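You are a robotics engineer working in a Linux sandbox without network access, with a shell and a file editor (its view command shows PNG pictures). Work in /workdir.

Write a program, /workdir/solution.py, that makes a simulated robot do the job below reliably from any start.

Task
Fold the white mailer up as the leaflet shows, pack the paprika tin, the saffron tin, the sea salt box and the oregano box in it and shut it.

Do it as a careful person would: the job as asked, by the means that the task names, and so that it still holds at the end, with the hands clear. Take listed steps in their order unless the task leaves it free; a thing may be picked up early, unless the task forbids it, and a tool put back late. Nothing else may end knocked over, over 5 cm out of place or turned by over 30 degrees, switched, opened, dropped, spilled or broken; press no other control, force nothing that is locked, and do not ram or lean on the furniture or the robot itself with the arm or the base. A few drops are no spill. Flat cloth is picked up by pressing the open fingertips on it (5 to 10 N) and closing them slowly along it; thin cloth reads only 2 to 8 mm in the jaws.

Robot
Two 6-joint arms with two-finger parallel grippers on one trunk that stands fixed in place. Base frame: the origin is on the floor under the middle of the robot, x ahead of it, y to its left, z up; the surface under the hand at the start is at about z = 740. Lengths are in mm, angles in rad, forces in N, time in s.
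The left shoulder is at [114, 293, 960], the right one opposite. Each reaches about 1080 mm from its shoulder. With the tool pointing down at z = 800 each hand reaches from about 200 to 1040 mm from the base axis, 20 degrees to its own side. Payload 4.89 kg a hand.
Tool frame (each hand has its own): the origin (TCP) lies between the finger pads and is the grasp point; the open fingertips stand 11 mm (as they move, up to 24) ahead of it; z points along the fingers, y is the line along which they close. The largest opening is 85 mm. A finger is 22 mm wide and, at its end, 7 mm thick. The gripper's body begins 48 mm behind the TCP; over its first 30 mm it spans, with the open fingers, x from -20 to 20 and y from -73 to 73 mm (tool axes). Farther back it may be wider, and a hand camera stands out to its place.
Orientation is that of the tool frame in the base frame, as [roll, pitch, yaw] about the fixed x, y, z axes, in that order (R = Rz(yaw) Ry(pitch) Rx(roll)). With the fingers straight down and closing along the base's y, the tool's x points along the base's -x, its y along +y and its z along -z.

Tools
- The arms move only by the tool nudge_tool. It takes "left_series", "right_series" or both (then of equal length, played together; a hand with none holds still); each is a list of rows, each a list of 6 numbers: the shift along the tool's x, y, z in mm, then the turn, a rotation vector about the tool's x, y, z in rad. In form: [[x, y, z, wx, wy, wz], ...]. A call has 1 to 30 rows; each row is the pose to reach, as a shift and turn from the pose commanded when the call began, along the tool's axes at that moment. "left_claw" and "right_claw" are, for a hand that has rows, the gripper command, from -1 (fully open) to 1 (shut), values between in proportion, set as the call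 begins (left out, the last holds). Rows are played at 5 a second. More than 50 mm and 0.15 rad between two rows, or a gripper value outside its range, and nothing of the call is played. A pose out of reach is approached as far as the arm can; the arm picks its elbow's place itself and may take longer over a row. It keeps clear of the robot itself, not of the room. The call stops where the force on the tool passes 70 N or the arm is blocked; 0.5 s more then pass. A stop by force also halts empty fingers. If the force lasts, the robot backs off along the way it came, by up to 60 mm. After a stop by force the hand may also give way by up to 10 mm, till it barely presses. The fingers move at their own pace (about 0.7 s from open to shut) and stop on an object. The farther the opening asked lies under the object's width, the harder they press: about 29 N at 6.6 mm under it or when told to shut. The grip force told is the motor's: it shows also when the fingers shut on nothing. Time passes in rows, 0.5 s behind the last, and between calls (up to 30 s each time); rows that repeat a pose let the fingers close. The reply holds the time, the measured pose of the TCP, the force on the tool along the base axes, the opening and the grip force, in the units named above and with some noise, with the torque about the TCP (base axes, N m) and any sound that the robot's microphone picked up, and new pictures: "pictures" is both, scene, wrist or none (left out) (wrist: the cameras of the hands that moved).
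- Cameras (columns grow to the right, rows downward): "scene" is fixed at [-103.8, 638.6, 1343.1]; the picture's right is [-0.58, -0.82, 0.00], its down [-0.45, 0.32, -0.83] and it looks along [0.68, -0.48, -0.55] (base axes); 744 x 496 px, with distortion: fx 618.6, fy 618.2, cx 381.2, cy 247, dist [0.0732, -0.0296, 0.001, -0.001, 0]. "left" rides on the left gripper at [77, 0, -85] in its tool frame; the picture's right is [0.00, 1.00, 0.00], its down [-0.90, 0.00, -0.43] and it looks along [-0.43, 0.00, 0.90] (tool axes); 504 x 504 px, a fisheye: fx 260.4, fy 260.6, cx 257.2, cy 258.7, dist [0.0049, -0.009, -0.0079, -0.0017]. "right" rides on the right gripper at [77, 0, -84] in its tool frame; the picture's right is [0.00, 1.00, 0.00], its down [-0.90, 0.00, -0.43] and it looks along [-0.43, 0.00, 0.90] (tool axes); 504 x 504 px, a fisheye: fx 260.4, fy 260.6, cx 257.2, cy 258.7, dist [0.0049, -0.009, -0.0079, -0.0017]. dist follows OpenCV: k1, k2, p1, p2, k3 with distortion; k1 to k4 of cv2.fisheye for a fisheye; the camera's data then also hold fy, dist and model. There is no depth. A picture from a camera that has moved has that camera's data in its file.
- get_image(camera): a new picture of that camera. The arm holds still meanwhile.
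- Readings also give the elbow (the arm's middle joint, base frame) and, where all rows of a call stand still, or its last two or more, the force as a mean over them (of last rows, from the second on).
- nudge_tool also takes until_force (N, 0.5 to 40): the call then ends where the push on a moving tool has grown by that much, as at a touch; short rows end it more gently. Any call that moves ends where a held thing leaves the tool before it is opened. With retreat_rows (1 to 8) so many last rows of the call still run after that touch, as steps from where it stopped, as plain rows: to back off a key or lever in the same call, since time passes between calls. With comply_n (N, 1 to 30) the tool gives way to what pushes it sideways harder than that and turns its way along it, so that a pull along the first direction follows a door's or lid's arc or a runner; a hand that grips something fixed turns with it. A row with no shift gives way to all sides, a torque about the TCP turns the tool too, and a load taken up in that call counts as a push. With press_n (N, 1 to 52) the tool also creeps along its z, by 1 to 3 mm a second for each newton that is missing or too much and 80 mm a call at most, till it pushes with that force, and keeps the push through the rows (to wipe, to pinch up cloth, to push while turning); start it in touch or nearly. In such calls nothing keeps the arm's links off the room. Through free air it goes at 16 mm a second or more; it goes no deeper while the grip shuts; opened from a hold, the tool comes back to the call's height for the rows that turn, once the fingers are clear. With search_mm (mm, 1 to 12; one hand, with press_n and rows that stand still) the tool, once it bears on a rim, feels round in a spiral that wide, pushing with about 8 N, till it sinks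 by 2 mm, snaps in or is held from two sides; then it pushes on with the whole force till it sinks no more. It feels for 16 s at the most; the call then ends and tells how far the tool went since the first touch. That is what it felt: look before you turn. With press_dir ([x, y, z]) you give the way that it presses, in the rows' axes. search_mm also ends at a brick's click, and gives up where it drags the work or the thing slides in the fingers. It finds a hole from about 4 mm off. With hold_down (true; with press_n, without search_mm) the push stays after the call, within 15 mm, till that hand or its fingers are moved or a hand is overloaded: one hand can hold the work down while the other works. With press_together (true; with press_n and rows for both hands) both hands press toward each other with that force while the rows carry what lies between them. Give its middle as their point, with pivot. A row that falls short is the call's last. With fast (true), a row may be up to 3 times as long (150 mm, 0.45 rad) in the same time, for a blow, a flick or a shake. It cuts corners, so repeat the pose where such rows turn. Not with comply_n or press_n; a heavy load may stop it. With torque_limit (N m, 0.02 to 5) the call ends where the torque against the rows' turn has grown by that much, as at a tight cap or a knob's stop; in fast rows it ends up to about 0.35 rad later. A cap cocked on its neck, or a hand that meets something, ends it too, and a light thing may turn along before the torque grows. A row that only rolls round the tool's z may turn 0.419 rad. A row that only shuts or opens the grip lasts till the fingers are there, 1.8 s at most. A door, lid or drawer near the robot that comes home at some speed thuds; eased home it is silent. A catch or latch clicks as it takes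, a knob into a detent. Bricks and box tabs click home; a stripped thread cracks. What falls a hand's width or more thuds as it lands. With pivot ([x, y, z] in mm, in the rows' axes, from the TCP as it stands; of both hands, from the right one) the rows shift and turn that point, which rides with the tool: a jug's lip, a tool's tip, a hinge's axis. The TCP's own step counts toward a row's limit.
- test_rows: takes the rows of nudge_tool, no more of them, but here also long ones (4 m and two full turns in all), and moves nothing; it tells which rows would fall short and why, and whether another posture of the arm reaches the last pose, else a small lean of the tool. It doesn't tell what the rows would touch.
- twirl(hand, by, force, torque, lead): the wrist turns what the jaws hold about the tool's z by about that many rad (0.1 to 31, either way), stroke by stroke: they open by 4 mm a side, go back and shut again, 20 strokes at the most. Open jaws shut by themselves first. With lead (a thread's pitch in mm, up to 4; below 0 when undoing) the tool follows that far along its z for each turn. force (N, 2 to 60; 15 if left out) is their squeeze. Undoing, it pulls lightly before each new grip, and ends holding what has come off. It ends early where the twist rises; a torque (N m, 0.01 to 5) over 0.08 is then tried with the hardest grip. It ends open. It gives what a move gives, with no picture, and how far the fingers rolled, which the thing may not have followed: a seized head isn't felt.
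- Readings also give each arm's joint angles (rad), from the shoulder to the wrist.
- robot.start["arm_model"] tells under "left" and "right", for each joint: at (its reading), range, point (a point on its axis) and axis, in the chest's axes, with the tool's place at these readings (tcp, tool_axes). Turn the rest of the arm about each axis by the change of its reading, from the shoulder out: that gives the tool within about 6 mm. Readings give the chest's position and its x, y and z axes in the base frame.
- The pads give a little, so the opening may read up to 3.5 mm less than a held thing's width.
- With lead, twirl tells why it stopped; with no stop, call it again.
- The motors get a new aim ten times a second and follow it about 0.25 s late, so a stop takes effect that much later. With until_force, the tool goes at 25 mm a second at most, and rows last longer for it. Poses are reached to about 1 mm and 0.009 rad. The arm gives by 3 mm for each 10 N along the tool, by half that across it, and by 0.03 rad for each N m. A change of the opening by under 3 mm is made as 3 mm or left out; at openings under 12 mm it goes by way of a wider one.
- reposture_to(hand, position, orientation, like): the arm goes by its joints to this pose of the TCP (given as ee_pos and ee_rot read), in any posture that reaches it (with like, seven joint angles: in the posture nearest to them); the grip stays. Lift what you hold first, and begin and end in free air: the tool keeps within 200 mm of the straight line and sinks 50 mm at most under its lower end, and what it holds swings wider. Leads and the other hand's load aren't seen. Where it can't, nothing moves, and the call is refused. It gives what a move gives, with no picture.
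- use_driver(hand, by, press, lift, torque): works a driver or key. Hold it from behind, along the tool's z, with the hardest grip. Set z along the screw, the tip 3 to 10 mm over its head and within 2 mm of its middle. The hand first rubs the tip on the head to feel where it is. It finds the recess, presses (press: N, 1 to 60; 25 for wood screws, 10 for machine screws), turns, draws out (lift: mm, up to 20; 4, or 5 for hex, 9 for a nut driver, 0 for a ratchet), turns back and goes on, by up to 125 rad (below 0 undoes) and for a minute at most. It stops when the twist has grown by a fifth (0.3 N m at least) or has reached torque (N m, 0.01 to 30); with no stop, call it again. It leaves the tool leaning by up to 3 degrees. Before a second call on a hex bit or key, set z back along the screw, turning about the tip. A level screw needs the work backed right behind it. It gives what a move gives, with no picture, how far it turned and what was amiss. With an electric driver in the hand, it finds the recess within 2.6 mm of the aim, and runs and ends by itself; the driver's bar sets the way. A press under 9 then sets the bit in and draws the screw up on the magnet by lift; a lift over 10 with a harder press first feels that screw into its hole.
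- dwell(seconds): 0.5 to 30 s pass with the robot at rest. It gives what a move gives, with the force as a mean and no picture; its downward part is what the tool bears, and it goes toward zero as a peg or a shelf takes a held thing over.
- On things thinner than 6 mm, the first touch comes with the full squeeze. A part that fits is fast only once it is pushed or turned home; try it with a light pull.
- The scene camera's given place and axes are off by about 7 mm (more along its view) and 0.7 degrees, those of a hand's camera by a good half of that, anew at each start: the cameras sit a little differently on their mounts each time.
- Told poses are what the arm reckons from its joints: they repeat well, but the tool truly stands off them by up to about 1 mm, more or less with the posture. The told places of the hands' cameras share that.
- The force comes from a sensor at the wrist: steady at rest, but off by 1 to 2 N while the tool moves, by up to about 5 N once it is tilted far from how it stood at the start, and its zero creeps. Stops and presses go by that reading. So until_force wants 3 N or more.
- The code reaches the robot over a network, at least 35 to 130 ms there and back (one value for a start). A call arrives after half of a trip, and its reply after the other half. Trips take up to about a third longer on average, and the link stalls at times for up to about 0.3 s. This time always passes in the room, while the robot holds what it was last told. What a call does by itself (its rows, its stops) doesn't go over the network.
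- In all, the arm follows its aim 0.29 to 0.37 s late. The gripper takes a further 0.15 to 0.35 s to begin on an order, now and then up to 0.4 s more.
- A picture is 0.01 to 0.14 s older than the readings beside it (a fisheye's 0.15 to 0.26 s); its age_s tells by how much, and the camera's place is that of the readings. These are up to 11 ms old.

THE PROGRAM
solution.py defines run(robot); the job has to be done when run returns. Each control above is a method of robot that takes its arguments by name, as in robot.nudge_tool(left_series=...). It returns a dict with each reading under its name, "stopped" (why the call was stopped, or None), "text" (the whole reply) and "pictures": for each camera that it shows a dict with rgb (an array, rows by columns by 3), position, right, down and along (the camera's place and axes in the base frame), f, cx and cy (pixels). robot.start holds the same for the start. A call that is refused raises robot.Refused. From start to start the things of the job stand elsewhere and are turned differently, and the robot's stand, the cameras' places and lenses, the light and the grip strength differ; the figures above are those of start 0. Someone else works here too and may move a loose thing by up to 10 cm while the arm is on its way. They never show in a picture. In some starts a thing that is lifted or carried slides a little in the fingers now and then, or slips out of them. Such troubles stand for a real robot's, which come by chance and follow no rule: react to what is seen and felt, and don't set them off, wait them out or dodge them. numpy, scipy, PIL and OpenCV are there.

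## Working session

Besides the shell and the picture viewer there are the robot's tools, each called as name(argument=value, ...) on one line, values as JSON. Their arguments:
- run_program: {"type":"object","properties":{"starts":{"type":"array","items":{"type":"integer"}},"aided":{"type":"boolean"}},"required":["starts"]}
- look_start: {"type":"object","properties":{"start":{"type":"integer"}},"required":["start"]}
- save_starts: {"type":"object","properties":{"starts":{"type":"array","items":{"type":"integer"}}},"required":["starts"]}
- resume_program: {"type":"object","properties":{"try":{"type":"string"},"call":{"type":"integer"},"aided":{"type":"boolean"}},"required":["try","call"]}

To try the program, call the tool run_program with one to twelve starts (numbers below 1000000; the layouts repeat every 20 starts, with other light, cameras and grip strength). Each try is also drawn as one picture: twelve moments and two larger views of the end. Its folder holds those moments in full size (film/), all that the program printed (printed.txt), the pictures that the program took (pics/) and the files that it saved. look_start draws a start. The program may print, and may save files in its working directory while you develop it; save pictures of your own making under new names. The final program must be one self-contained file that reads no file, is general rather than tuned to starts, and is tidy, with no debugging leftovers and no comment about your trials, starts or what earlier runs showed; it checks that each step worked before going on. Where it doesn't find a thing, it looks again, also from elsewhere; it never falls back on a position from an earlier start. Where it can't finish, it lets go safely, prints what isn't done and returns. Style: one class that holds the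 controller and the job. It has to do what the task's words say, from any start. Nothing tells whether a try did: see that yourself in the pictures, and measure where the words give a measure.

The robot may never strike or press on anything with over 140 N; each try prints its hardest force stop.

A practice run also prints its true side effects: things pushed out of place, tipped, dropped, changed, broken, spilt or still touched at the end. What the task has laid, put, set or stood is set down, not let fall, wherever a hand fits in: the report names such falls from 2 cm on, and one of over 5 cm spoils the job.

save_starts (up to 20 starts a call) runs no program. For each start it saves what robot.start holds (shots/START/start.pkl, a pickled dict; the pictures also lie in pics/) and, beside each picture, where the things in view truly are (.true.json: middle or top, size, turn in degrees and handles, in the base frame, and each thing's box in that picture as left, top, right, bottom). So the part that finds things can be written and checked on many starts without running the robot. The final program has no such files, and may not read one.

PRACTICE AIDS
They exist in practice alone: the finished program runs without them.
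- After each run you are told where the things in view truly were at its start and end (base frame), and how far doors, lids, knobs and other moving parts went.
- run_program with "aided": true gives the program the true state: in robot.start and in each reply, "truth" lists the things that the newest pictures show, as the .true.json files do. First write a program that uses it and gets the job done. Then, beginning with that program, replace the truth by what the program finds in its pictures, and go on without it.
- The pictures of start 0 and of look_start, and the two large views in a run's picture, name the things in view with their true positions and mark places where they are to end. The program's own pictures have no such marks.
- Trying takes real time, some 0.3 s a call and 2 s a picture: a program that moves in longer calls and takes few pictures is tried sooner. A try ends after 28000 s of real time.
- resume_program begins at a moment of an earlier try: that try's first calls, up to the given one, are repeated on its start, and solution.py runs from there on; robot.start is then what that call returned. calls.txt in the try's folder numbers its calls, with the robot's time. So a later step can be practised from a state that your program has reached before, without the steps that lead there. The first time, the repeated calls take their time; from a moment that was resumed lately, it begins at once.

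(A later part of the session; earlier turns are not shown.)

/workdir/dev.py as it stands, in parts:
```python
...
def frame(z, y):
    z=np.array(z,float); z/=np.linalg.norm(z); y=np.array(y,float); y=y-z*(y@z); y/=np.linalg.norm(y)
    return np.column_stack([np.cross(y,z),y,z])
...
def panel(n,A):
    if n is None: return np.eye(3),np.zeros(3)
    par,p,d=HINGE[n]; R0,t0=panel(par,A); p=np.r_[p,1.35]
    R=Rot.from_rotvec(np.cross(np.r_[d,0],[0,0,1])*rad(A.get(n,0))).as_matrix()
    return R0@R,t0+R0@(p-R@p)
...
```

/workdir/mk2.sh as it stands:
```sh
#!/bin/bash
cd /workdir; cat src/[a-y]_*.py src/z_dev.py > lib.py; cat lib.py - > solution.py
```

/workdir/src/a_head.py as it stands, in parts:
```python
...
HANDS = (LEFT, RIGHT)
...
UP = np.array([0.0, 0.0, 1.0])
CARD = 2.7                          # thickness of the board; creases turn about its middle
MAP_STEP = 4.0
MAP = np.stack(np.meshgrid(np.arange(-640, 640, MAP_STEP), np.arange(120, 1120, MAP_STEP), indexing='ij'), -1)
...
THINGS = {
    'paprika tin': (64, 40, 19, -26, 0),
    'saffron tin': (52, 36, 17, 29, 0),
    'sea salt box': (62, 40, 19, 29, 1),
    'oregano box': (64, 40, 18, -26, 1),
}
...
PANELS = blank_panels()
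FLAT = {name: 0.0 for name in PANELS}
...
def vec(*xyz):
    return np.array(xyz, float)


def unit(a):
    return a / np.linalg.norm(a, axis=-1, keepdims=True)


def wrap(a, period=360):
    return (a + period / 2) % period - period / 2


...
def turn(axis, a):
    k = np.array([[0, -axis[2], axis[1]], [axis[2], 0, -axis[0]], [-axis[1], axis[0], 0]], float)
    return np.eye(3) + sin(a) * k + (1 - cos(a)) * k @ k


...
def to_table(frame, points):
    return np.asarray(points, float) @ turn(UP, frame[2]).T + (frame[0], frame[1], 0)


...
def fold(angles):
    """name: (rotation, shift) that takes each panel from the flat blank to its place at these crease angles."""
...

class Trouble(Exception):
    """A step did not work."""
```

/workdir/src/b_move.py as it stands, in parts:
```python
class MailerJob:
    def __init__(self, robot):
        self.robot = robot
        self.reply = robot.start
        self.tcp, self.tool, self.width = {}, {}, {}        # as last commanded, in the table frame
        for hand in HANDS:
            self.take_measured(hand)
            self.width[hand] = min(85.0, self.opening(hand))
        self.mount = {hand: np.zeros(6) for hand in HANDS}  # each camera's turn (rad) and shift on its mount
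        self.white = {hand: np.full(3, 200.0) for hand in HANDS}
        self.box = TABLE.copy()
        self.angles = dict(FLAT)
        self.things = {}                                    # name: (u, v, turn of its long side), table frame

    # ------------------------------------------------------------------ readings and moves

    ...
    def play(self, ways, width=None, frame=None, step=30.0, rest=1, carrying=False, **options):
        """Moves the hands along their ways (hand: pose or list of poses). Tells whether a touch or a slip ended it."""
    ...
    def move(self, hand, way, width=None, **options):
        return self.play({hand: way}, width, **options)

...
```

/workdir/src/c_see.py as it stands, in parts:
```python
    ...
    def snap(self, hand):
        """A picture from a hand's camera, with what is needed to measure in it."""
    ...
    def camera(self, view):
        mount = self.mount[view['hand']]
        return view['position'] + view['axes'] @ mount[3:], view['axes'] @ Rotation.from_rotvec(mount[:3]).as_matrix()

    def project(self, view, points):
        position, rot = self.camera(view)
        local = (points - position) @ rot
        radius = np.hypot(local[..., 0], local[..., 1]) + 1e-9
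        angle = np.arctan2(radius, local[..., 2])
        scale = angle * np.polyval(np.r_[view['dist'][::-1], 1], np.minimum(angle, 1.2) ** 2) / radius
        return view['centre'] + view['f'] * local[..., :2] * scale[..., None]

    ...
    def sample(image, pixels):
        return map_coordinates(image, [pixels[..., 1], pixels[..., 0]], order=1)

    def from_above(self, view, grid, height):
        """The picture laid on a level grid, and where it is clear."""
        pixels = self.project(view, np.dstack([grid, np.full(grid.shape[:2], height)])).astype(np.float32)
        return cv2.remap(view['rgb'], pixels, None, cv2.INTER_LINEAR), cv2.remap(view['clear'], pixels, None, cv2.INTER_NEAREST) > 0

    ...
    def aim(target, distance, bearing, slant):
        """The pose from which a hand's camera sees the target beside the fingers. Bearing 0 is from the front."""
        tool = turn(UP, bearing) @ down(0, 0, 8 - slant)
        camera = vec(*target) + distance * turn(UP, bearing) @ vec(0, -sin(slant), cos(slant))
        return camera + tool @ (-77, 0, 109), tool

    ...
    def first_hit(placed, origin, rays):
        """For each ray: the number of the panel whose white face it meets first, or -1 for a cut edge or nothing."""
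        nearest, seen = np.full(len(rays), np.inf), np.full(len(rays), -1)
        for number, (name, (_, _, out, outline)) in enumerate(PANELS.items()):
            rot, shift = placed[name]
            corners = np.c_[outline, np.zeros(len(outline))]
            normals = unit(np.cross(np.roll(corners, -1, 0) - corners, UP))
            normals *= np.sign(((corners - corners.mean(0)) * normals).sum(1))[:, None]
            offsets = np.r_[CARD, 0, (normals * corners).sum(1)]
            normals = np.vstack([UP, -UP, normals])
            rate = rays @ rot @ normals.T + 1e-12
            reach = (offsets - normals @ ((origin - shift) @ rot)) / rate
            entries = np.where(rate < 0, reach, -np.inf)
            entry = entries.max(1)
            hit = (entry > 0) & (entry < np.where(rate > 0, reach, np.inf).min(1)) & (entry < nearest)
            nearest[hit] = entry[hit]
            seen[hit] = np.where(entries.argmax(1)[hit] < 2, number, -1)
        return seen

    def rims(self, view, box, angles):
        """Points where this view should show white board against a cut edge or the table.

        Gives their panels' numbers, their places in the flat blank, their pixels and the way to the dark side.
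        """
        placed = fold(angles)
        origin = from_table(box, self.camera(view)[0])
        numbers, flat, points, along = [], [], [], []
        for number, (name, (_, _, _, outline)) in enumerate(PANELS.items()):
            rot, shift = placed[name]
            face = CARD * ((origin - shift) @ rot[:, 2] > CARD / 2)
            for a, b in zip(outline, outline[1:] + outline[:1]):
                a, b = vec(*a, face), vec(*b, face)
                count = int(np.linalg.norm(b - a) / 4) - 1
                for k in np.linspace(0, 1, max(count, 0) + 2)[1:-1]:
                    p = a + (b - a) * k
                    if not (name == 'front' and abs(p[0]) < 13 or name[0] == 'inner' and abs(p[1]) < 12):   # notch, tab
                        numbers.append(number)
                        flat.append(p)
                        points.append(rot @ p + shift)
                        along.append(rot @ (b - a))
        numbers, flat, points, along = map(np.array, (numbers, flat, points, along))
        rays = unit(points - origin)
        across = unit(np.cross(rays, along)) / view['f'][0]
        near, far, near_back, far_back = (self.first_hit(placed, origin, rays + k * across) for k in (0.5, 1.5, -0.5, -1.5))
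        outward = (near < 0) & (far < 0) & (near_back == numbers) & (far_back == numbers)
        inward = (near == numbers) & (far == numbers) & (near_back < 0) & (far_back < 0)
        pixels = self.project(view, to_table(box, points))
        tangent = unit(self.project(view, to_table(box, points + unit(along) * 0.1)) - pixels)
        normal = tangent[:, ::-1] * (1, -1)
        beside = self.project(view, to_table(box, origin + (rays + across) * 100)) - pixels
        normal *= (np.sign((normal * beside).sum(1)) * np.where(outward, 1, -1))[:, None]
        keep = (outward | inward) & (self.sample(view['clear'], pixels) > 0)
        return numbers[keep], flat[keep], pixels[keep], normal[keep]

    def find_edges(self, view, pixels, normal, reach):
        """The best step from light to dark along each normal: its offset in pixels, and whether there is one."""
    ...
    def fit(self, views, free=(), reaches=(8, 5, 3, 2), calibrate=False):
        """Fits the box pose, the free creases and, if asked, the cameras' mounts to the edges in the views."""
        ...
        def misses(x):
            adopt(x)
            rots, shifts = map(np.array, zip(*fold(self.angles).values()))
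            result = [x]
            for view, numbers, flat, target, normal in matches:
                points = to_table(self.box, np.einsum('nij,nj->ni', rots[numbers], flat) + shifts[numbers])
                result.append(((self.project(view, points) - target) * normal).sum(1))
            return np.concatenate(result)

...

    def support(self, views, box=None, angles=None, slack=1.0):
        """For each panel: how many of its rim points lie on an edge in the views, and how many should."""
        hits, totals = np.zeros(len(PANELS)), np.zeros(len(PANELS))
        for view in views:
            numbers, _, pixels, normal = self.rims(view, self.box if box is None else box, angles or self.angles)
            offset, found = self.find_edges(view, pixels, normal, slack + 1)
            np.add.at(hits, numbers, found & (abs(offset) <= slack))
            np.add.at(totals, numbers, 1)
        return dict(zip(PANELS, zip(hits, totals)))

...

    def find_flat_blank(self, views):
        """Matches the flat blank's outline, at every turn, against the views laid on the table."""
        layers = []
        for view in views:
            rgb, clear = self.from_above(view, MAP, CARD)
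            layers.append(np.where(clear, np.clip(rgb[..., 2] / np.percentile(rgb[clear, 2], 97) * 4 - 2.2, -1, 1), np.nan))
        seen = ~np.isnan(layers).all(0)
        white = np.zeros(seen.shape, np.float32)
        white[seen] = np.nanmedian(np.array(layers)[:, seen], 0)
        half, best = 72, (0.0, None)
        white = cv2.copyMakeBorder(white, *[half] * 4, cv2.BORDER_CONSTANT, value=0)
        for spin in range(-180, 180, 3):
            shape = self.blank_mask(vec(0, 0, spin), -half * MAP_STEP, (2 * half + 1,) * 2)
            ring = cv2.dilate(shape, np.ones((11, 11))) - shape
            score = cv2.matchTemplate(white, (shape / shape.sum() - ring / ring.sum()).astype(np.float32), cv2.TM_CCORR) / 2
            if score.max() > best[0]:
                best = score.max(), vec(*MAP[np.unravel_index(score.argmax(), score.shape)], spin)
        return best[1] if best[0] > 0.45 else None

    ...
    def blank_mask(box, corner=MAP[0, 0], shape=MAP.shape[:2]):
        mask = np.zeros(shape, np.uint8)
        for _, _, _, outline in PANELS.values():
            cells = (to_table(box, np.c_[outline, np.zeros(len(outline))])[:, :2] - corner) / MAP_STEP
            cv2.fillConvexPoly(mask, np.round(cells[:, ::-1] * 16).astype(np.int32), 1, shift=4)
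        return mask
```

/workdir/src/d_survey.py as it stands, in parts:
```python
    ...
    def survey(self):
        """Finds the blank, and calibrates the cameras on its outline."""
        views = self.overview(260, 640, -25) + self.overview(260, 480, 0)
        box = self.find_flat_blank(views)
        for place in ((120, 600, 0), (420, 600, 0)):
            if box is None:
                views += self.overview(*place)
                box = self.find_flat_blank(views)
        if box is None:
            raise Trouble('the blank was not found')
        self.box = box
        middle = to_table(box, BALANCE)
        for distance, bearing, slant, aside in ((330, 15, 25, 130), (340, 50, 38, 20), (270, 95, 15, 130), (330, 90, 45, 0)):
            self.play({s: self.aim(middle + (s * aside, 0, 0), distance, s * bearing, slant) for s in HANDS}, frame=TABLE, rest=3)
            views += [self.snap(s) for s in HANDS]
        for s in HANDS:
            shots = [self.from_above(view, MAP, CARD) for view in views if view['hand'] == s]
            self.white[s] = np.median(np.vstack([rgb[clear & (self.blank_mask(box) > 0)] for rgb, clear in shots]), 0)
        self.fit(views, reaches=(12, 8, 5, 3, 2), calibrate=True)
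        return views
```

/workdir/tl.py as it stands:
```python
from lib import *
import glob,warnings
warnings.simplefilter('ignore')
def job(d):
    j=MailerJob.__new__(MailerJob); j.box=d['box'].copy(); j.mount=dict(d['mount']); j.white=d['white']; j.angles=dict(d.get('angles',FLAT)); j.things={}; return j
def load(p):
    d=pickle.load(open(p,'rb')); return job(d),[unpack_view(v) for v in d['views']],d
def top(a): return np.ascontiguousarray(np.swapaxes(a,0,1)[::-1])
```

View /workdir/v/a.png

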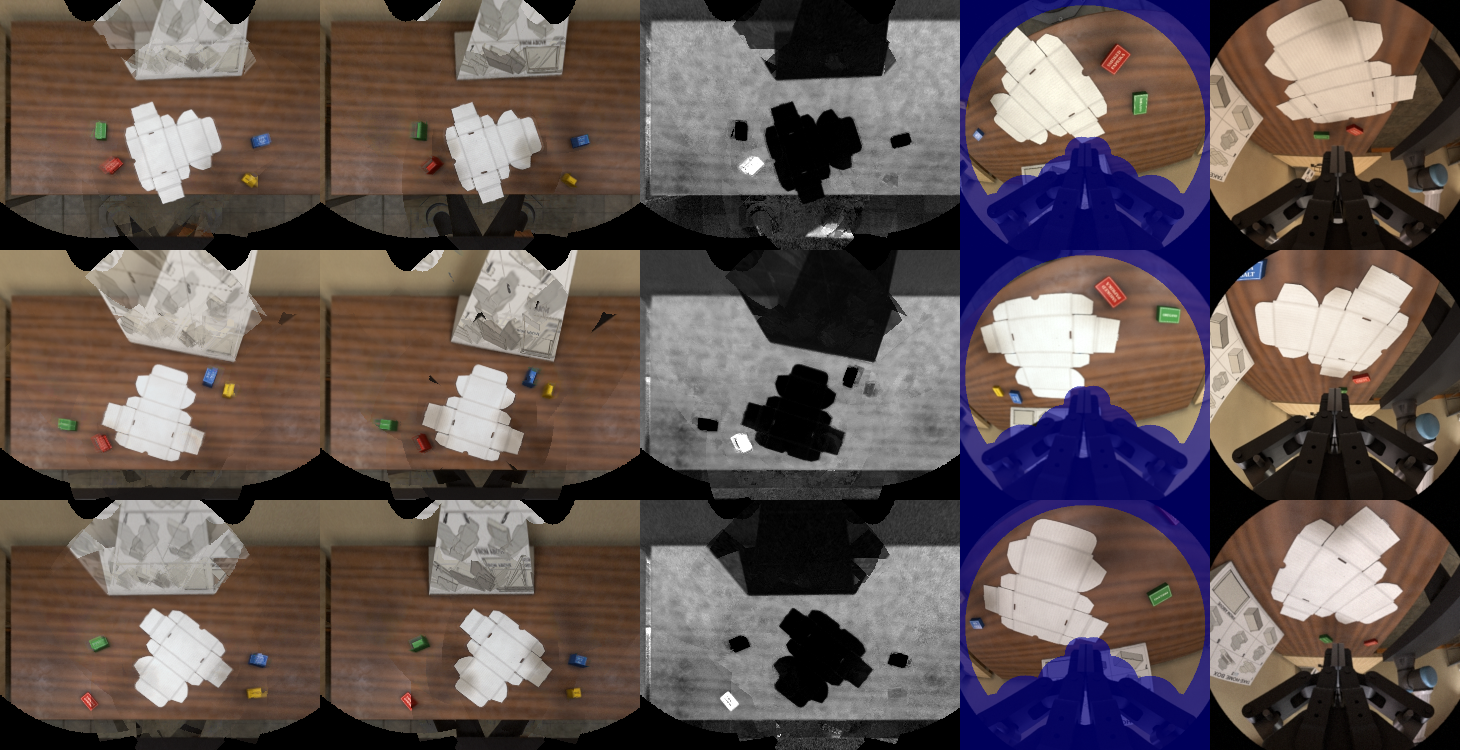

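```bash
cd /workdir; for r in 021 026 034 035 037; do echo "== $r"; sed -n '/^def run/,$p' runs/${r}_start13/solution.py; done; for r in 021 026 034; do echo "== $r"; cut -c1-210 runs/${r}_start13/printed.txt | sed 's/STOP:[^|]*/STOP /'; done
```

```text
== 021
def run(robot):
    s=Dev(robot); s.exact()
    s.move(left=([-30,-10,60],ori(0,-20,0)),right=([0,-125,120],ori(0)),wl=0,wr=0,quiet=True)
    s.hold(L,[-5,14],ori(0,-20,20),35)
    s.lift(R_,(12,-51.5),(0,-1),53.2,13,135,again=1,tag='F')
    s.exact()
    s.move(right=([150,72,100],ori(90)),quiet=True)
    s.lift(R_,(85,72),(1,0),47.6,6,130,tag='E')
    s.release(L,35); s.hold(L,[-15,-28],ori(0,-10,0),30)
    s.exact(); s.crank(); s.exact()
    s.release(L,35); s.move(left=([-38,-4,70],ori(-90,-18,0)),quiet=True); s.hold(L,[-35,-4],ori(-90,-18,0),30)
    s.ear(R_,'RBe'); s.ear(R_,'RFe')
    s.move(right=([220,0,100],ori(90)),pictures='both'); s.exact()
    s.lift(R_,(88.3,0),(1,0),114,4.5,90,sag=1.5,a1=40,tag='S')
    s.look('scene','left')
== 026
def run(robot):
    s=Dev(robot); s.exact()
    s.chain(R_,1)
    s.release(L,40); s.move(left=([-170,-40,200],ori(-90)),quiet=True); s.exact()
    s.move(right=([100,-4,190],ori(90,18,0)),wr=0,quiet=True)
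    s.move(right=([35,-4,90],ori(90,18,0)),quiet=True)
    s.hold(R_,(35,-4),ori(90,18,0),30)
    s.ear(L,'LBe'); s.ear(L,'LFe')
    s.chain(L,-1,38)
    s.look('scene')
== 034
def run(robot):
    s=Dev(robot); s.exact(); s.w[L]=37; s.w[R_]=25
    s.move(right=([85,0,70],ori()),v=15,quiet=True)
    s.seat(R_,1); print(list(s.last))
    s.release(L,60); s.move(left=([-200,0,160],ori(-90)),pictures='wrist',tag='Lup'); s.exact()
    s.move(right=[([70,-4,130],ori(90,20,0)),([35,-4,90],ori(90,20,0))],quiet=True)
    s.hold(R_,(35,-4),ori(90,20,0),25)
    s.side(L,-1)
    s.release(R_,70); s.move(right=([150,-4,170],ori(90,18,0)),quiet=True)
    s.seat(L,-1)
    s.look('scene')
== 035
def run(robot):
    s=Dev(robot); s.exact()
    s.move(left=[([-85,0,200],ori()),([-130,60,230],ori(-90))],right=[([150,-4,230],ori(90)),([130,60,230],ori(90))],quiet=True)
    s.wings()
== 037
def run(robot):
    s=Dev(robot); s.exact()
    s.move(left=[([-150,70,220],ori(-90,-20,20))],right=[([160,0,150],ori(90,30,0))],wl=0,wr=0,quiet=True)
    s.hold(R_,(76,-22),ori(90,30,0),30,z=68)
    s.flap()
    A=s.tuckat; l0=s.ang['lid']; T0=s.ang['tuck']
    p,R=A(l0,12,T0)
    s.move(left=[(p+[0,-20,70],R),(p+[0,10,50],R),(p,R)],wl=0,quiet=True)
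    def go(a,b,**kw): s.move(left=[A(l,0,T0) for l in np.linspace(a,b,int(abs(a-b)/4)+2)],v=6,pictures='both',tag=f'l{b}',**kw)
    go(l0,0); go(0,18)
    s.release(R_,d=[25,0,35]); s.look(L)
    go(18,40)
    V=ori(90,0,25)
    s.move(right=[([170,60,130],ori(90,20,0)),([90,90,90],V),([0,80,45],V),([0,60,45],V)],pictures='both',tag='stop')
    go(40,52); go(52,58); go(58,64); go(64,73)
    s.rel(L,[0,-25,10],v=5,pictures='both',tag='off')
== 021
   box [554.3  11.1] -79.9 7
hold    L -4.9,13.9,5.8 F -3.3,-6.8,30.2 w0 |  box=554,11,-80,0
Fpre    (l -3,-8,36) R 12.1,-115.2,-0.1 F -0.3,-3.3,1.1 w0 |  box=555,11,-80,0
Fpre    (l -3,-5,35) R 12.5,-114.2,-0.1 F 1.5,-9.7,3.1 w0 |  box=556,11,-80,0
Fpre    (l -3,-4,34) R 12.3,-113.8,-0.0 F 1.8,-11.0,3.3 w0 |  box=556,11,-80,0
Fpre    (l -2,-2,33) R 12.4,-112.7,-0.2 F 1.0,-12.1,0.7 w0 |  box=557,11,-80,0
F50     (l -2,-1,35) R 12.5,-96.5,38.3 F 3.1,-12.5,6.0 w0 | F=46 box=558,11,-80,0
F90     (l -2,-1,35) R 12.1,-61.8,42.4 F 0.1,-2.9,-0.7 w0 | F=89 box=558,11,-80,0
F135    (l -2,-1,36) R 11.9,-31.9,32.5 F 0.9,-4.0,0.7 w0 | F=133 box=558,11,-80,0
F135    (l -2,-0,35) R 12.0,-31.4,32.5 F -1.2,-3.1,0.8 w0 | F=133 box=558,11,-80,0
Ffree   (l -2,-1,36) R 12.0,-91.0,85.2 F 0.1,-0.2,0.4 w0 | F=78 box=558,11,-80,0
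   box [558.   11.3] -79.8 11
Epre    (l -2,-0,35) R 143.0,72.5,0.3 F 2.3,-0.6,-0.0 w0 | F=78 RBe=1 box=558,11,-80,0
Epre    (l -2,-0,35) R 143.0,72.6,0.4 F 5.9,-0.7,0.3 w0 | F=78 RBe=1 box=558,11,-80,0
E50     (l -2,-0,35) R 126.9,72.4,36.4 F 4.8,-1.7,2.8 w0 | F=78 RBe=50 box=558,11,-80,0
E90     (l -2,-0,35) R 97.2,72.0,36.9 F 1.0,0.9,-0.1 w0 | F=78 RBe=90 box=558,11,-80,0
E130    (l -2,-0,35) R 73.3,72.2,29.8 F 1.0,0.7,0.7 w0 | F=78 RBe=130 box=558,11,-80,0
Efree   (l -2,-0,36) R 127.3,72.1,79.4 F -0.5,0.2,-0.1 w0 | F=78 RBe=67 box=558,11,-80,0
hold    L -14.6,-28.2,2.4 F -4.3,-5.2,26.0 w0 | F=78 RBe=67 box=556,11,-80,0
   box [556.1  11.2] -79.8 10
pinch   (l -4,-5,29) R 92.9,75.6,20.1 F -2.6,-1.6,0.0 w3 | F=78 RBe=67 box=556,11,-80,0
B134    (l -2,-6,29) R 105.9,37.4,22.6 F -2.1,4.7,2.1 w4 | F=78 B=132 lid=-52 RBe=-12 box=556,10,-80,0
B134    (l -2,-5,29) R 105.6,37.2,22.5 F -0.8,3.7,3.2 w3 | F=78 B=132 lid=-53 RBe=-12 box=556,10,-80,0
B82     (l -2,-4,28) R 106.2,51.7,26.4 F 1.8,-0.1,2.5 w3 | F=78 B=82 RBe=7 box=556,10,-80,0
        (l -2,-4,28) R 151.2,51.0,64.5 F -2.3,-1.0,0.1 w22 | F=78 B=73 RBe=8 box=557,10,-80,0
   box [556.7  10.1] -80.1 10
hold    L -35.1,-3.3,5.4 F -1.9,-4.7,26.1 w0 | F=78 B=73 RBe=8 box=556,10,-80,0
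RBe     (l -2,-4,29) R 54.4,21.6,19.0 F 0.7,-0.2,0.7 w0 | F=78 B=70 RBe=144 box=557,10,-80,0
RBefree (l -1,-4,29) R 147.3,33.2,68.1 F -1.4,0.1,0.0 w0 | F=78 B=70 RBe=78 box=557,10,-80,0
RFe     (l -1,-4,29) R 55.6,-22.1,18.8 F -0.7,0.3,0.4 w0 | F=76 B=70 RFe=147 RBe=78 box=557,10,-80,0
RFefree (l -1,-3,29) R 147.4,-33.9,68.6 F -1.4,-0.9,0.4 w0 | F=75 B=70 RFe=80 box=557,10,-80,0
        (l -1,-3,29) R 219.7,-0.5,100.1 F -0.4,-0.0,-0.3 w0 | F=75 B=70 lid=-29 RFe=80 box=557,10,-80,0
   box [557.1  10.2] -80.3 10
Spre    (l -1,-3,29) R 213.1,-0.1,0.1 F 3.1,-0.7,0.2 w0 | F=75 B=70 RFe=80 box=557,10,-80,0
Spre    (l -1,-3,29) R 213.0,-0.1,0.1 F 3.1,-0.6,0.1 w0 | F=75 B=70 RFe=80 box=557,10,-80,0
Spre    (l -1,-3,29) R 213.0,0.0,0.2 F 5.3,-1.8,0.1 w0 | F=75 B=70 RFe=80 box=557,10,-80,0
S40     (l -1,-3,29) R 184.9,-0.2,71.7 F 0.0,-0.1,-0.4 w0 | Ri=-1 Rt=-1 Ro=1 F=75 B=70 RBe=78 box=557,10,-80,0
S90     (l -0,-2,29) R 99.8,-0.2,103.2 F -0.1,-0.1,0.0 w0 | Ro=1 F=75 B=70 RFe=80 RBe=78 box=557,10,-80,0
Sfree   (l -0,-2,29) R 196.9,-1.0,106.8 F -0.0,0.5,0.0 w0 | Ri=-1 F=75 B=70 lid=-29 RFe=80 box=557,10,-80,0
look scene Li=-0 Lt=-0 Lo=0 Ri=-1 F=75 B=70 lid=-29 LFe=0 RFe=80 LBe=0 [557.0, 10.0, 741.0] -80.0 0
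look left Li=-0 Lt=-0 Lo=0 Ri=-1 F=75 B=70 lid=-29 LFe=0 RFe=80 LBe=0 [557.0, 10.0, 741.0] -80.0 0
== 026
   box [557.1  10.2] -80.3 10
cpre    (l -1,-3,29) R 212.9,0.6,0.7 F 6.2,1.4,-0.3 w0 | F=75 B=70 RBe=78 box=557,10,-80,0
cpre    (l -1,-3,29) R 212.8,0.7,0.2 F 6.6,0.6,0.5 w0 | F=75 B=70 RBe=78 box=557,10,-80,0
cup     (l -1,-3,29) R 197.6,0.6,40.0 F 6.4,-0.1,3.4 w0 | Ri=27 Rt=17 F=75 B=70 RBe=78 box=557,10,-80,0
crest   (l -1,-3,29) R 223.1,0.4,39.2 F 0.3,-0.1,0.0 w0 | Ri=9 Rt=2 F=75 B=70 lid=-29 box=557,10,-80,0
under   (l -1,-2,29) R 172.0,0.5,23.1 F -1.0,-1.5,0.1 w44 | Ri=11 Rt=4 Ro=1 F=75 B=70 RBe=78 box=557,10,-80,0
o30     (l -1,-2,29) R 158.5,0.6,66.6 F -1.7,-1.1,-0.5 w44 | Ri=16 Rt=9 Ro=19 F=75 B=70 RBe=78 box=557,10,-80,0
o60     (l -1,-2,29) R 123.4,0.4,102.6 F -0.7,-0.8,-0.4 w44 | Ri=18 Rt=11 Ro=47 F=75 B=70 RBe=78 box=557,10,-80,0
o100    (l -1,-2,28) R 57.3,1.3,114.4 F -0.3,-0.9,0.6 w44 | Ri=18 Rt=10 Ro=88 F=75 B=69 RFe=89 RBe=89 box=558,10,-80,0
free    (l 1,-2,30) R 200.6,0.4,106.4 F -1.5,-1.2,-0.1 w44 | Ri=11 Rt=4 F=75 B=69 lid=-29 box=558,10,-80,0
   box [556.6  10.9] -80.4 5
hold    R 35.2,-3.2,5.5 F 0.1,-7.9,26.2 w0 | Ri=10 Rt=4 Ro=43 F=75 B=69 lid=-29 RFe=80 RBe=78 box=557,11,-80,0
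LBe     L -55.4,23.0,18.9 F 1.8,-0.1,1.1 w0 (r -0,-7,29) | Rt=4 Ro=43 F=75 B=71 RFe=80 LBe=144 RBe=78 box=557,11,-80,0
LBefree L -148.3,33.9,68.4 F 2.8,0.7,0.5 w0 (r -0,-6,28) | Rt=4 Ro=43 F=75 B=71 RFe=80 LBe=79 RBe=78 box=557,11,-80,0
LFe     L -56.1,-20.5,18.8 F 0.6,1.3,0.6 w0 (r -0,-6,29) | Rt=4 Ro=43 F=76 B=71 LFe=146 RFe=80 LBe=79 RBe=78 box=558,11,-80,0
LFefree L -147.5,-33.3,68.4 F 2.2,0.9,0.4 w0 (r -1,-5,31) | Rt=4 Ro=43 F=75 B=71 LFe=80 RFe=80 RBe=78 box=558,11,-80,0
cpre    L -212.9,0.3,0.4 F -3.8,-0.4,1.2 w0 (r -1,-5,31) | Ri=10 Rt=4 Ro=43 F=75 B=71 RFe=80 RBe=78 box=558,11,-80,0
cpre    L -212.8,0.5,0.5 F -8.2,-1.4,0.1 w0 (r -1,-4,31) | Ri=10 Rt=4 Ro=43 F=75 B=71 RFe=80 RBe=78 box=558,11,-80,0
cup     L -201.5,0.8,35.1 F -7.2,-0.7,2.7 w0 (r -0,-4,30) | Li=21 Lt=16 Ri=10 Rt=4 Ro=43 F=75 B=71 RFe=80 RBe=78 box=558,11,-80,0
crest   L -227.3,0.9,34.5 F 0.3,-0.1,-0.2 w0 (r -1,-4,31) | Li=6 Lt=2 Ri=10 Rt=4 Ro=43 F=75 B=71 RFe=80 RBe=78 box=558,11,-80,0
under   L -171.4,-0.3,23.2 F 3.0,1.5,0.9 w44 (r 3,-4,30) | Li=8 Lt=4 Lo=2 Rt=4 Ro=43 F=75 B=71 LFe=80 RFe=80 RBe=78 box=559,9,-80,0
o30     L -158.8,-0.2,67.1 F 2.6,1.0,-0.5 w45 (r 4,-4,30) | Li=13 Lt=10 Lo=20 Rt=4 Ro=43 F=75 B=71 LFe=80 RFe=80 RBe=78 box=559,9,-80,0
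o60     L -122.7,0.0,102.6 F 1.9,2.0,0.7 w45 (r 3,-3,30) | Li=14 Lt=11 Lo=48 Rt=4 Ro=43 F=75 B=71 LFe=80 RFe=80 RBe=78 box=559,9,-80,0
o100    L -57.3,-0.3,114.1 F 2.4,1.5,1.9 w44 (r 3,-3,30) | Li=13 Lt=10 Lo=89 Rt=4 Ro=43 F=74 B=70 LFe=89 RFe=80 RBe=78 box=559,9,-80,0
free    L -200.5,-0.4,106.8 F 3.8,1.4,0.8 w44 (r 3,-3,30) | Li=7 Lt=4 Ri=10 Rt=4 Ro=43 F=74 B=70 lid=-28 RFe=80 RBe=78 box=559,9,-80,0
look scene Li=7 Lt=4 Ri=10 Rt=4 Ro=43 F=74 B=70 lid=-28 LFe=80 RFe=80 RBe=78 [559.0, 9.0, 741.0] -80.0 0
== 034
   box [557.4   9.9] -80.4 7
touch   R 82.3,0.1,56.5 F 0.7,-0.1,0.9 w0 STOP |heard: click | Li=7 Lt=3 Lo=32 Ri=99 Rt=80 Ro=90 LFe=83 LBe=82 box=558,
p15     R 81.4,0.3,54.7 F 0.8,-4.8,12.9 w0 | Li=7 Lt=3 Lo=32 Ri=85 Rt=95 Ro=90 LFe=83 LBe=82 box=558,10,-80,0
p30     R 81.2,0.6,54.4 F 1.7,-8.6,28.2 w0 | Li=7 Lt=3 Lo=32 Ri=84 Rt=95 Ro=90 LFe=83 LBe=82 box=558,10,-80,0
look right Li=7 Lt=3 Lo=32 Ri=84 Rt=95 Ro=90 LFe=83 LBe=82 Lw=-0 Rw=0 [558.0, 10.0, 742.0] -80.0 0
['stopped', 'text', 'time_s', 'left_ee_pos', 'left_ee_rot', 'left_force', 'left_mean force', 'left_wrist_torque', 'left_width', 'left_grip_force', 'left_joint angles', 'left_elbow', 'right_ee_pos', 'right_ee_ro
Lup     L -200.3,-0.1,159.6 F 0.0,0.0,0.0 w37 | Li=7 Ri=84 Rt=95 Ro=90 F=90 B=89 lid=-28 RFe=89 RBe=89 box=558,10,-80,0
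   box [557.9   9.8] -80.2 10
hold    R 34.6,-3.5,5.8 F 0.5,-6.3,22.1 w0 | Ri=84 Rt=95 Ro=90 F=90 B=89 lid=-28 LFe=83 RFe=89 RBe=89 box=558,10,-80,0
o60     L -142.9,-0.4,64.8 F 3.4,1.6,1.2 w28 (r 0,-6,24) | Li=7 Lt=4 Lo=58 Ri=84 Rt=95 Ro=90 F=90 B=89 LFe=87 LBe=86 box=558,10,-80,0
o90     L -102.3,-0.3,66.8 F 3.1,1.7,1.1 w44 (r 0,-6,25) | Li=9 Lt=6 Lo=85 Ri=84 Rt=95 Ro=90 F=90 B=89 LFe=89 LBe=89 box=558,10,-80,0
roll45  L -75.4,-0.0,62.3 F 0.7,1.5,1.7 w44 (r 1,-6,25) | Li=19 Lt=35 Lo=90 Ri=84 Rt=95 Ro=90 F=90 B=89 LFe=90 LBe=90 box=558,10,-80,0
w36     L -76.9,0.2,60.6 F 3.0,1.3,4.3 w37 (r 0,-6,24) | Li=19 Lt=37 Lo=90 Ri=84 Rt=95 Ro=90 F=90 B=89 LFe=90 LBe=90 box=558,10,-80,0
w28     L -80.4,0.3,58.0 F 3.5,1.9,4.7 w29 (r 0,-5,24) | Li=18 Lt=45 Lo=88 Ri=84 Rt=95 Ro=90 F=90 B=89 LFe=89 LBe=89 box=558,10,-80,0
roll0   L -75.9,-0.0,34.6 F 1.0,0.4,3.6 w28 (r 0,-5,24) | Li=34 Lt=100 Lo=90 Ri=84 Rt=95 Ro=90 F=90 LFe=90 RFe=89 LBe=90 box=559,10,-80,0
low     L -72.9,0.2,7.2 F -0.3,-1.1,4.0 w35 (r 0,-5,24) | Li=53 Lt=99 Lo=90 Ri=84 Rt=95 Ro=90 F=90 B=89 LFe=90 LBe=90 box=559,10,-80,0
sq      L -75.5,0.1,5.3 F -0.7,1.0,0.1 w29 (r 0,-5,24) | Li=59 Lt=98 Lo=89 Ri=84 Rt=95 Ro=90 F=90 LFe=89 LBe=89 RBe=89 box=559,10,-80,0
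sq      L -77.9,0.3,5.0 F -1.2,-0.2,-0.1 w24 (r 0,-5,24) | Li=76 Lt=88 Lo=89 Ri=84 Rt=95 Ro=90 F=90 LFe=89 LBe=89 RBe=89 box=559,10,-80,0
sq      L -80.7,0.3,5.7 F -0.4,0.9,-0.3 w19 (r 0,-4,24) | Li=93 Lt=77 Lo=89 Ri=84 Rt=95 Ro=90 F=90 LFe=89 LBe=89 RBe=89 box=559,10,-80,0
sq      L -82.8,0.3,5.7 F 0.5,1.3,-0.1 w14 (r 0,-4,24) | Li=104 Lt=71 Lo=90 Ri=84 Rt=95 Ro=90 F=90 LFe=89 LBe=89 RBe=89 box=559,10,-80,0
sq      L -85.3,0.1,5.8 F 0.2,1.5,-0.0 w9 (r 0,-4,24) | Li=110 Lt=70 Lo=90 Ri=84 Rt=95 Ro=90 F=90 LFe=90 LBe=90 RBe=89 box=559,10,-80,0
w14     L -85.3,-0.2,6.0 F 0.3,0.5,-0.3 w14 (r 0,-4,24) | Li=102 Lt=77 Lo=90 Ri=84 Rt=95 Ro=90 F=90 LFe=89 LBe=89 RBe=89 box=559,10,-80,0
w25     L -85.0,-0.0,6.1 F 0.1,0.1,-0.1 w25 (r 0,-4,24) | Li=101 Lt=78 Lo=90 Ri=84 Rt=95 Ro=90 F=90 LFe=89 LBe=89 RBe=89 box=559,10,-80,0
out     L -84.9,-0.8,70.0 F 0.3,-0.2,-0.4 w25 (r 0,-3,24) | Li=101 Lt=78 Lo=90 Ri=84 Rt=95 Ro=90 F=90 B=89 LFe=89 RFe=89 box=559,10,-80,0
touch   L -81.4,0.3,56.7 F 0.2,-0.1,0.9 w0 STOP |heard: click | Li=99 Lt=80 Lo=90 F=90 B=89 lid=-28 LFe=89 LBe=89 box=5
p15     L -80.9,0.5,54.6 F -0.1,-3.2,12.3 w0 | Li=84 Lt=95 Lo=90 F=90 B=89 lid=-28 LFe=90 LBe=90 box=559,10,-80,0
p30     L -80.4,0.6,54.3 F -0.5,-4.8,28.1 w0 | Li=84 Lt=95 Lo=90 F=90 B=89 lid=-28 LFe=90 LBe=90 box=559,10,-80,0
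look left Li=84 Lt=95 Lo=90 F=90 B=89 lid=-28 LFe=89 LBe=89 Lw=-0 Rw=0 [559.0, 10.0, 741.0] -80.0 0
look scene Li=84 Lt=95 Lo=90 F=90 B=89 lid=-28 LFe=89 LBe=89 Lw=-0 Rw=0 [559.0, 10.0, 741.0] -80.0 0
```

```bash
cd /workdir && python3 - <<'EOF'
s=open('src/a_head.py').read()
s=s.replace('''class Trouble(Exception):''','''def rim_points():
    """Points along all panels' outlines in the flat blank: their panels' numbers, places and directions."""
    rims = []
    for number, (name, (_, _, _, outline)) in enumerate(PANELS.items()):
        for a, b in zip(outline, outline[1:] + outline[:1]):
            a, b = vec(*a, 0), vec(*b, 0)
            for k in np.linspace(0, 1, int(np.linalg.norm(b - a) / 4) + 1)[1:-1]:
                p = a + (b - a) * k
                if not (name == 'front' and abs(p[0]) < 13 or name[0] == 'inner' and abs(p[1]) < 12):   # notch, tab
                    rims.append((number, p, unit(b - a)))
    return tuple(map(np.array, zip(*rims)))


def panel_planes(outline):
    """The outward normals and offsets of the planes that bound a panel; its two faces come first."""
    corners = np.c_[outline, np.zeros(len(outline))]
    normals = unit(np.cross(np.roll(corners, -1, 0) - corners, UP))
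    normals *= np.sign(((corners - corners.mean(0)) * normals).sum(1))[:, None]
    return np.vstack([UP, -UP, normals]), np.r_[CARD, 0, (normals * corners).sum(1)]


RIM_PANEL, RIM_POINT, RIM_ALONG = rim_points()
PLANES = [panel_planes(panel[3]) for panel in PANELS.values()]


def place_rims(angles, numbers, flat):
    rots, shifts = map(np.array, zip(*fold(angles).values()))
    return np.einsum('nij,nj->ni', rots[numbers], flat) + shifts[numbers]


def cell(points):
    """The map's cells under these points, as an index."""
    index = np.round((np.asarray(points)[..., :2] - MAP[0, 0]) / MAP_STEP).astype(int)
    index = np.clip(index, 0, np.array(MAP.shape[:2]) - 1)
    return index[..., 0], index[..., 1]


def blobs(mask):
    """The convex outlines of a mask's patches, in cells, the largest first."""
    outlines = cv2.findContours(mask.astype(np.uint8), cv2.RETR_EXTERNAL, cv2.CHAIN_APPROX_SIMPLE)[0]
    return sorted((cv2.convexHull(outline) for outline in outlines), key=cv2.contourArea, reverse=True)


def patch(frame, half_u, half_v):
    """The map's cells that a rectangle covers."""
    local = (MAP - frame[:2]) @ turn(UP, frame[2])[:2, :2]
    return (abs(local[..., 0]) <= half_u) & (abs(local[..., 1]) <= half_v)


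def distance_to(mask):
    return distance_transform_edt(~mask) * MAP_STEP if mask.any() else np.full(mask.shape, 1e3)


class Trouble(Exception):''')
open('src/a_head.py','w').write(s)
s=open('src/b_move.py').read()
s=s.replace('''        self.angles = dict(FLAT)
''','''        self.angles = dict(FLAT)
        self.loose = set()                                  # the creases that are neither flat nor locked
        self.on_table = self.to_leaflet = None              # maps of the distance to the table's edge and to the leaflet
''')
open('src/b_move.py','w').write(s)
s=open('src/c_see.py').read()
a=s.index("        for number, (name, (_, _, out, outline))"); b=s.index("            rate = rays")
s=s[:a]+'''        for number, ((rot, shift), (normals, offsets)) in enumerate(zip(placed.values(), PLANES)):
'''+s[b:]
a=s.index("        numbers, flat, points, along = [], [], [], []"); b=s.index("        rays = unit(points - origin)")
s=s[:a]+'''        upper_face = np.array([(origin - shift) @ rot[:, 2] > CARD / 2 for rot, shift in placed.values()])
        numbers, flat = RIM_PANEL, RIM_POINT + np.outer(upper_face[RIM_PANEL], UP * CARD)
        points = place_rims(angles, numbers, flat)
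        along = place_rims(angles, numbers, flat + RIM_ALONG) - points
'''+s[b:]
s=s.replace("points + unit(along) * 0.1","points + along * 0.1")
s=s.replace('''            rots, shifts = map(np.array, zip(*fold(self.angles).values()))
            result = [x]
            for view, numbers, flat, target, normal in matches:
                points = to_table(self.box, np.einsum('nij,nj->ni', rots[numbers], flat) + shifts[numbers])
''','''            result = [x]
            for view, numbers, flat, target, normal in matches:
                points = to_table(self.box, place_rims(self.angles, numbers, flat))
''')
a=s.index("    def support(self"); b=s.index("    def find_flat_blank")
s=s[:a]+'''    def support(self, views, angles, slack=1.0):
        """For each panel: how many of its rim points lie on an edge in the views, and how many should."""
        hits, totals = np.zeros(len(PANELS)), np.zeros(len(PANELS))
        for view in views:
            numbers, _, pixels, normal = self.rims(view, self.box, angles)
            offset, found = self.find_edges(view, pixels, normal, slack + 1)
            np.add.at(hits, numbers, found & (abs(offset) <= slack))
            np.add.at(totals, numbers, 1)
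        return hits, totals

    def agreement(self, views):
        hits, totals = self.support(views, self.angles)
        return hits.sum() / max(totals.sum(), 60)

    def scan(self, views, name, low, high):
        """Sets a crease to the angle that the views bear out best."""
        def merit(angle):
            hits, totals = self.support(views, {**self.angles, name: angle}, 2.0)
            return hits.sum() - 0.5 * totals.sum()
        self.angles[name] = max(np.r_[self.angles[name], np.arange(low, high + 1, 4.0)], key=merit)

    def search_box(self, views, radius, swing):
        """Moves the box pose to where its rims have the most contrast, for a mailer that has been pushed."""
        shifts = np.arange(-radius, radius + 1, 5.0)
        shifts = np.stack(np.meshgrid(shifts, shifts, [0.0]), -1).reshape(-1, 1, 3)
        spins = np.arange(-swing, swing + 1, 4.0)
        contrast = np.zeros((len(spins), len(shifts)))
        for view in views:
            numbers, flat, _, normal = (x[::3] for x in self.rims(view, self.box, self.angles))
            light = np.minimum(view['light'] / self.white[view['hand']][2], 0.7)
            for i, spin in enumerate(spins):
                pixels = self.project(view, to_table(self.box + UP * spin, place_rims(self.angles, numbers, flat)) + shifts)
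                step = self.sample(light, pixels - 3.5 * normal) - self.sample(light, pixels + 3.5 * normal)
                contrast[i] += (step * self.sample(view['clear'], pixels)).sum(1)
        i, k = np.unravel_index(contrast.argmax(), contrast.shape)
        self.box = self.box + shifts[k, 0] + UP * spins[i]

    def measure(self, scans=None):
        """Measures the mailer with both cameras from where they are. Scans (crease: range) name creases that may be anywhere."""
        views = [self.snap(s) for s in HANDS]
        box, angles, results = self.box, self.angles, []
        for radius, swing in ((0, 0), (30, 12), (110, 32)):
            self.box, self.angles = box.copy(), dict(angles)
            if radius:
                self.search_box(views, radius, swing)
            if scans:
                self.fit(views, reaches=(6, 3))
                for name, (low, high) in scans.items():
                    self.scan(views, name, low, high)
            self.fit(views, [name for name in PANELS if name in self.loose])
            results.append((self.agreement(views), self.box, self.angles))
            if results[-1][0] > 0.75:
                break
        quality, self.box, self.angles = max(results, key=lambda result: result[0])
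        if quality < 0.5:
            self.box, self.angles = box, angles
        return quality >= 0.5

    def look(self, hands, expect=None, scans=None):
        """Takes the hands to where they see the whole mailer, and measures it; from elsewhere too, if that fails."""
        self.angles.update(expect or {})
        self.loose.update(expect or {})
        for distance, bearing, slant in ((300, 65, 40), (380, 45, 35), (380, 90, 45)):
            self.play({s: self.aim((0, 0, 20), distance, s * bearing, slant) for s in hands}, 0, rest=3)
            if self.measure(scans):
                return
        raise Trouble('the mailer was lost from sight')

    def stand_by(self, hand):
        """Takes a hand out of the other one's way, with its camera on the mailer."""
        self.move(hand, self.aim((0, 0, 20), 420, hand * 75, 48), 0, rest=2)

'''+s[b:]
open('src/c_see.py','w').write(s)
s=open('src/d_survey.py').read()
s=s.replace('''        self.fit(views, reaches=(12, 8, 5, 3, 2), calibrate=True)
        return views
''','''        self.fit(views, reaches=(12, 8, 5, 3, 2), calibrate=True)
        if self.agreement(views) < 0.75:
            raise Trouble('the cameras could not be calibrated on the blank')
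        self.map_table(views)
        self.things = self.spot(views)
        return views

    def map_table(self, views):
        """Maps the table top by its wood's colour, and the leaflet as the large white thing on it."""
        layers = []
        for view in views:
            rgb, clear = self.from_above(view, MAP, 0)
            position = self.camera(view)[0]
            clear &= np.linalg.norm(MAP - position[:2], axis=-1) < 2 * position[2]
            layers.append(np.ma.masked_array(rgb / self.white[view['hand']], ~np.dstack([clear] * 3)))
        usual, darkest = np.ma.median(np.ma.stack(layers), 0).filled(0), np.ma.stack(layers).min(0).filled(0)
        to_blank = distance_to(self.blank_mask(self.box) > 0)
        redness = (usual[..., 0] - usual[..., 1]) / (usual[..., 0] + usual[..., 1] + 1e-6)
        beside = (to_blank > 10) & (to_blank < 50)
        wood = (abs(redness / np.median(redness[beside]) - 1.1) < 0.45) & (usual[..., 0] > 0.55 * np.median(usual[beside, 0]))
        wood = cv2.morphologyEx(wood.astype(np.uint8), cv2.MORPH_OPEN, np.ones((3, 3)))
        wide = np.vstack([hull for hull in blobs(wood) if cv2.contourArea(hull) > 1000])
        table = cv2.fillConvexPoly(np.zeros_like(wood), cv2.convexHull(wide), 1) > 0
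        self.on_table = distance_to(~np.pad(table[1:-1, 1:-1], 1))
        white = table & (darkest[..., 2] > 0.45) & (to_blank > 6)
        leaflet = np.zeros_like(wood)
        for hull in blobs(cv2.morphologyEx(white.astype(np.uint8), cv2.MORPH_CLOSE, np.ones((3, 3)))):
            if cv2.contourArea(hull) > 400:
                cv2.fillConvexPoly(leaflet, hull, 1)
        self.to_leaflet = distance_to(leaflet > 0)

    # ------------------------------------------------------------------ the four things

    def colours(self, view, grid, height):
        """For each thing, where the view shows its colour. Glare adds white, which these differences leave out."""
        rgb, clear = self.from_above(view, grid, height)
        r, g, b = np.moveaxis(rgb / self.white[view['hand']], -1, 0)
        masks = {
            'paprika tin': (r - g) - 2 * abs(g - b) > 0.1 + 0.12 * g,
            'saffron tin': (g - b - 0.8 * abs(r - g) > 0.1) & (r > g),
            'sea salt box': (b - g > 0.06) & (g - r > 0.02) & (b - r > 0.25 * b),
            'oregano box': np.minimum(g - r, g - b) > 0.03 + 0.04 * g,
        }
        return {name: mask & clear for name, mask in masks.items()}

    def spot(self, views, around=None, level=0.0):
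        """The things that lie at this level: their footprints are what their outlines at top and bottom share."""
        if around is None:
            step, corner, shape = 2.0, MAP[0, 0], np.array(MAP.shape[:2]) * 2
        else:
            step, corner, shape = 1.0, around[:2] - 150, (300, 300)
        grid = corner + step * np.moveaxis(np.indices(shape), 0, -1)
        joiner = cv2.getStructuringElement(cv2.MORPH_ELLIPSE, (int(9 / step) | 1,) * 2)
        best = {}
        for view in views:
            bottom, top = self.colours(view, grid, level), self.colours(view, grid, level + 18)
            for name, (length, width, *_) in THINGS.items():
                shared = np.ones(shape, bool)
                for mask in (bottom[name], top[name]):
                    filled = np.zeros(shape, np.uint8)
                    for hull in blobs(cv2.morphologyEx(mask.astype(np.uint8), cv2.MORPH_CLOSE, joiner))[:4]:
                        cv2.fillConvexPoly(filled, hull, 1)
                    shared &= filled > 0
                for hull in blobs(shared)[:4]:
                    a, b, c, _ = cv2.boxPoints(cv2.minAreaRect(hull))[:, ::-1] * step + corner
                    short, long = sorted((b - a, c - b), key=np.linalg.norm)
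                    misfit = np.hypot(np.linalg.norm(long) - length, np.linalg.norm(short) - width)
                    misfit += np.linalg.norm(self.camera(view)[0][:2] - (a + c) / 2) / 80
                    if misfit < best.get(name, (14,))[0] and self.on_table[cell((a + c) / 2)] > 0:
                        best[name] = misfit, np.r_[(a + c) / 2, wrap(np.degrees(np.arctan2(-long[0], long[1])), 180)]
        return {name: place for name, (_, place) in best.items()}
''')
open('src/d_survey.py','w').write(s)
EOF
./mk2.sh </dev/null; cat > t5.py <<'EOF'
from tl import *
import sys
rows=[]
for p in sorted(glob.glob(sys.argv[1]+'*/survey.pkl')):
    j,V,d=load(p); t=time.time(); j.map_table(V); th=j.spot(V); o=p.split('/')[1]+' %.1fs'%(time.time()-t)
    for n in THINGS:
        x=d['T'][n]; tr=vec(-x['centre'][1],x['centre'][0],x['yaw']); e=th[n]-tr if n in th else np.full(3,np.nan); e[2]=wrap(e[2],180); o+=' '+str(np.round(e,0))
    print(o)
    im=np.dstack([np.clip(j.on_table*8,0,120),(j.to_leaflet==0)*200,j.blank_mask(j.box)*255]).astype(np.uint8); rows.append(top(im))
while len(rows)%5: rows.append(rows[0]*0)
cv2.imwrite('v/a.png',np.vstack([np.hstack(rows[i:i+5]) for i in range(0,len(rows),5)]))
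EOF
python3 t5.py runs/040
```

```text
040_start1 0.9s [0. 0. 2.] [-0. -0.  0.] [1. 2. 1.] [-1.  1.  4.]
040_start18 0.8s [-0. -0. -0.] [-1. -1. -0.] [-1. -0. -1.] [-2.  2.  1.]
040_start3 0.8s [-0. -0. -0.] [ 1. -0. -1.] [2. 1. 1.] [-0.  0.  0.]
```

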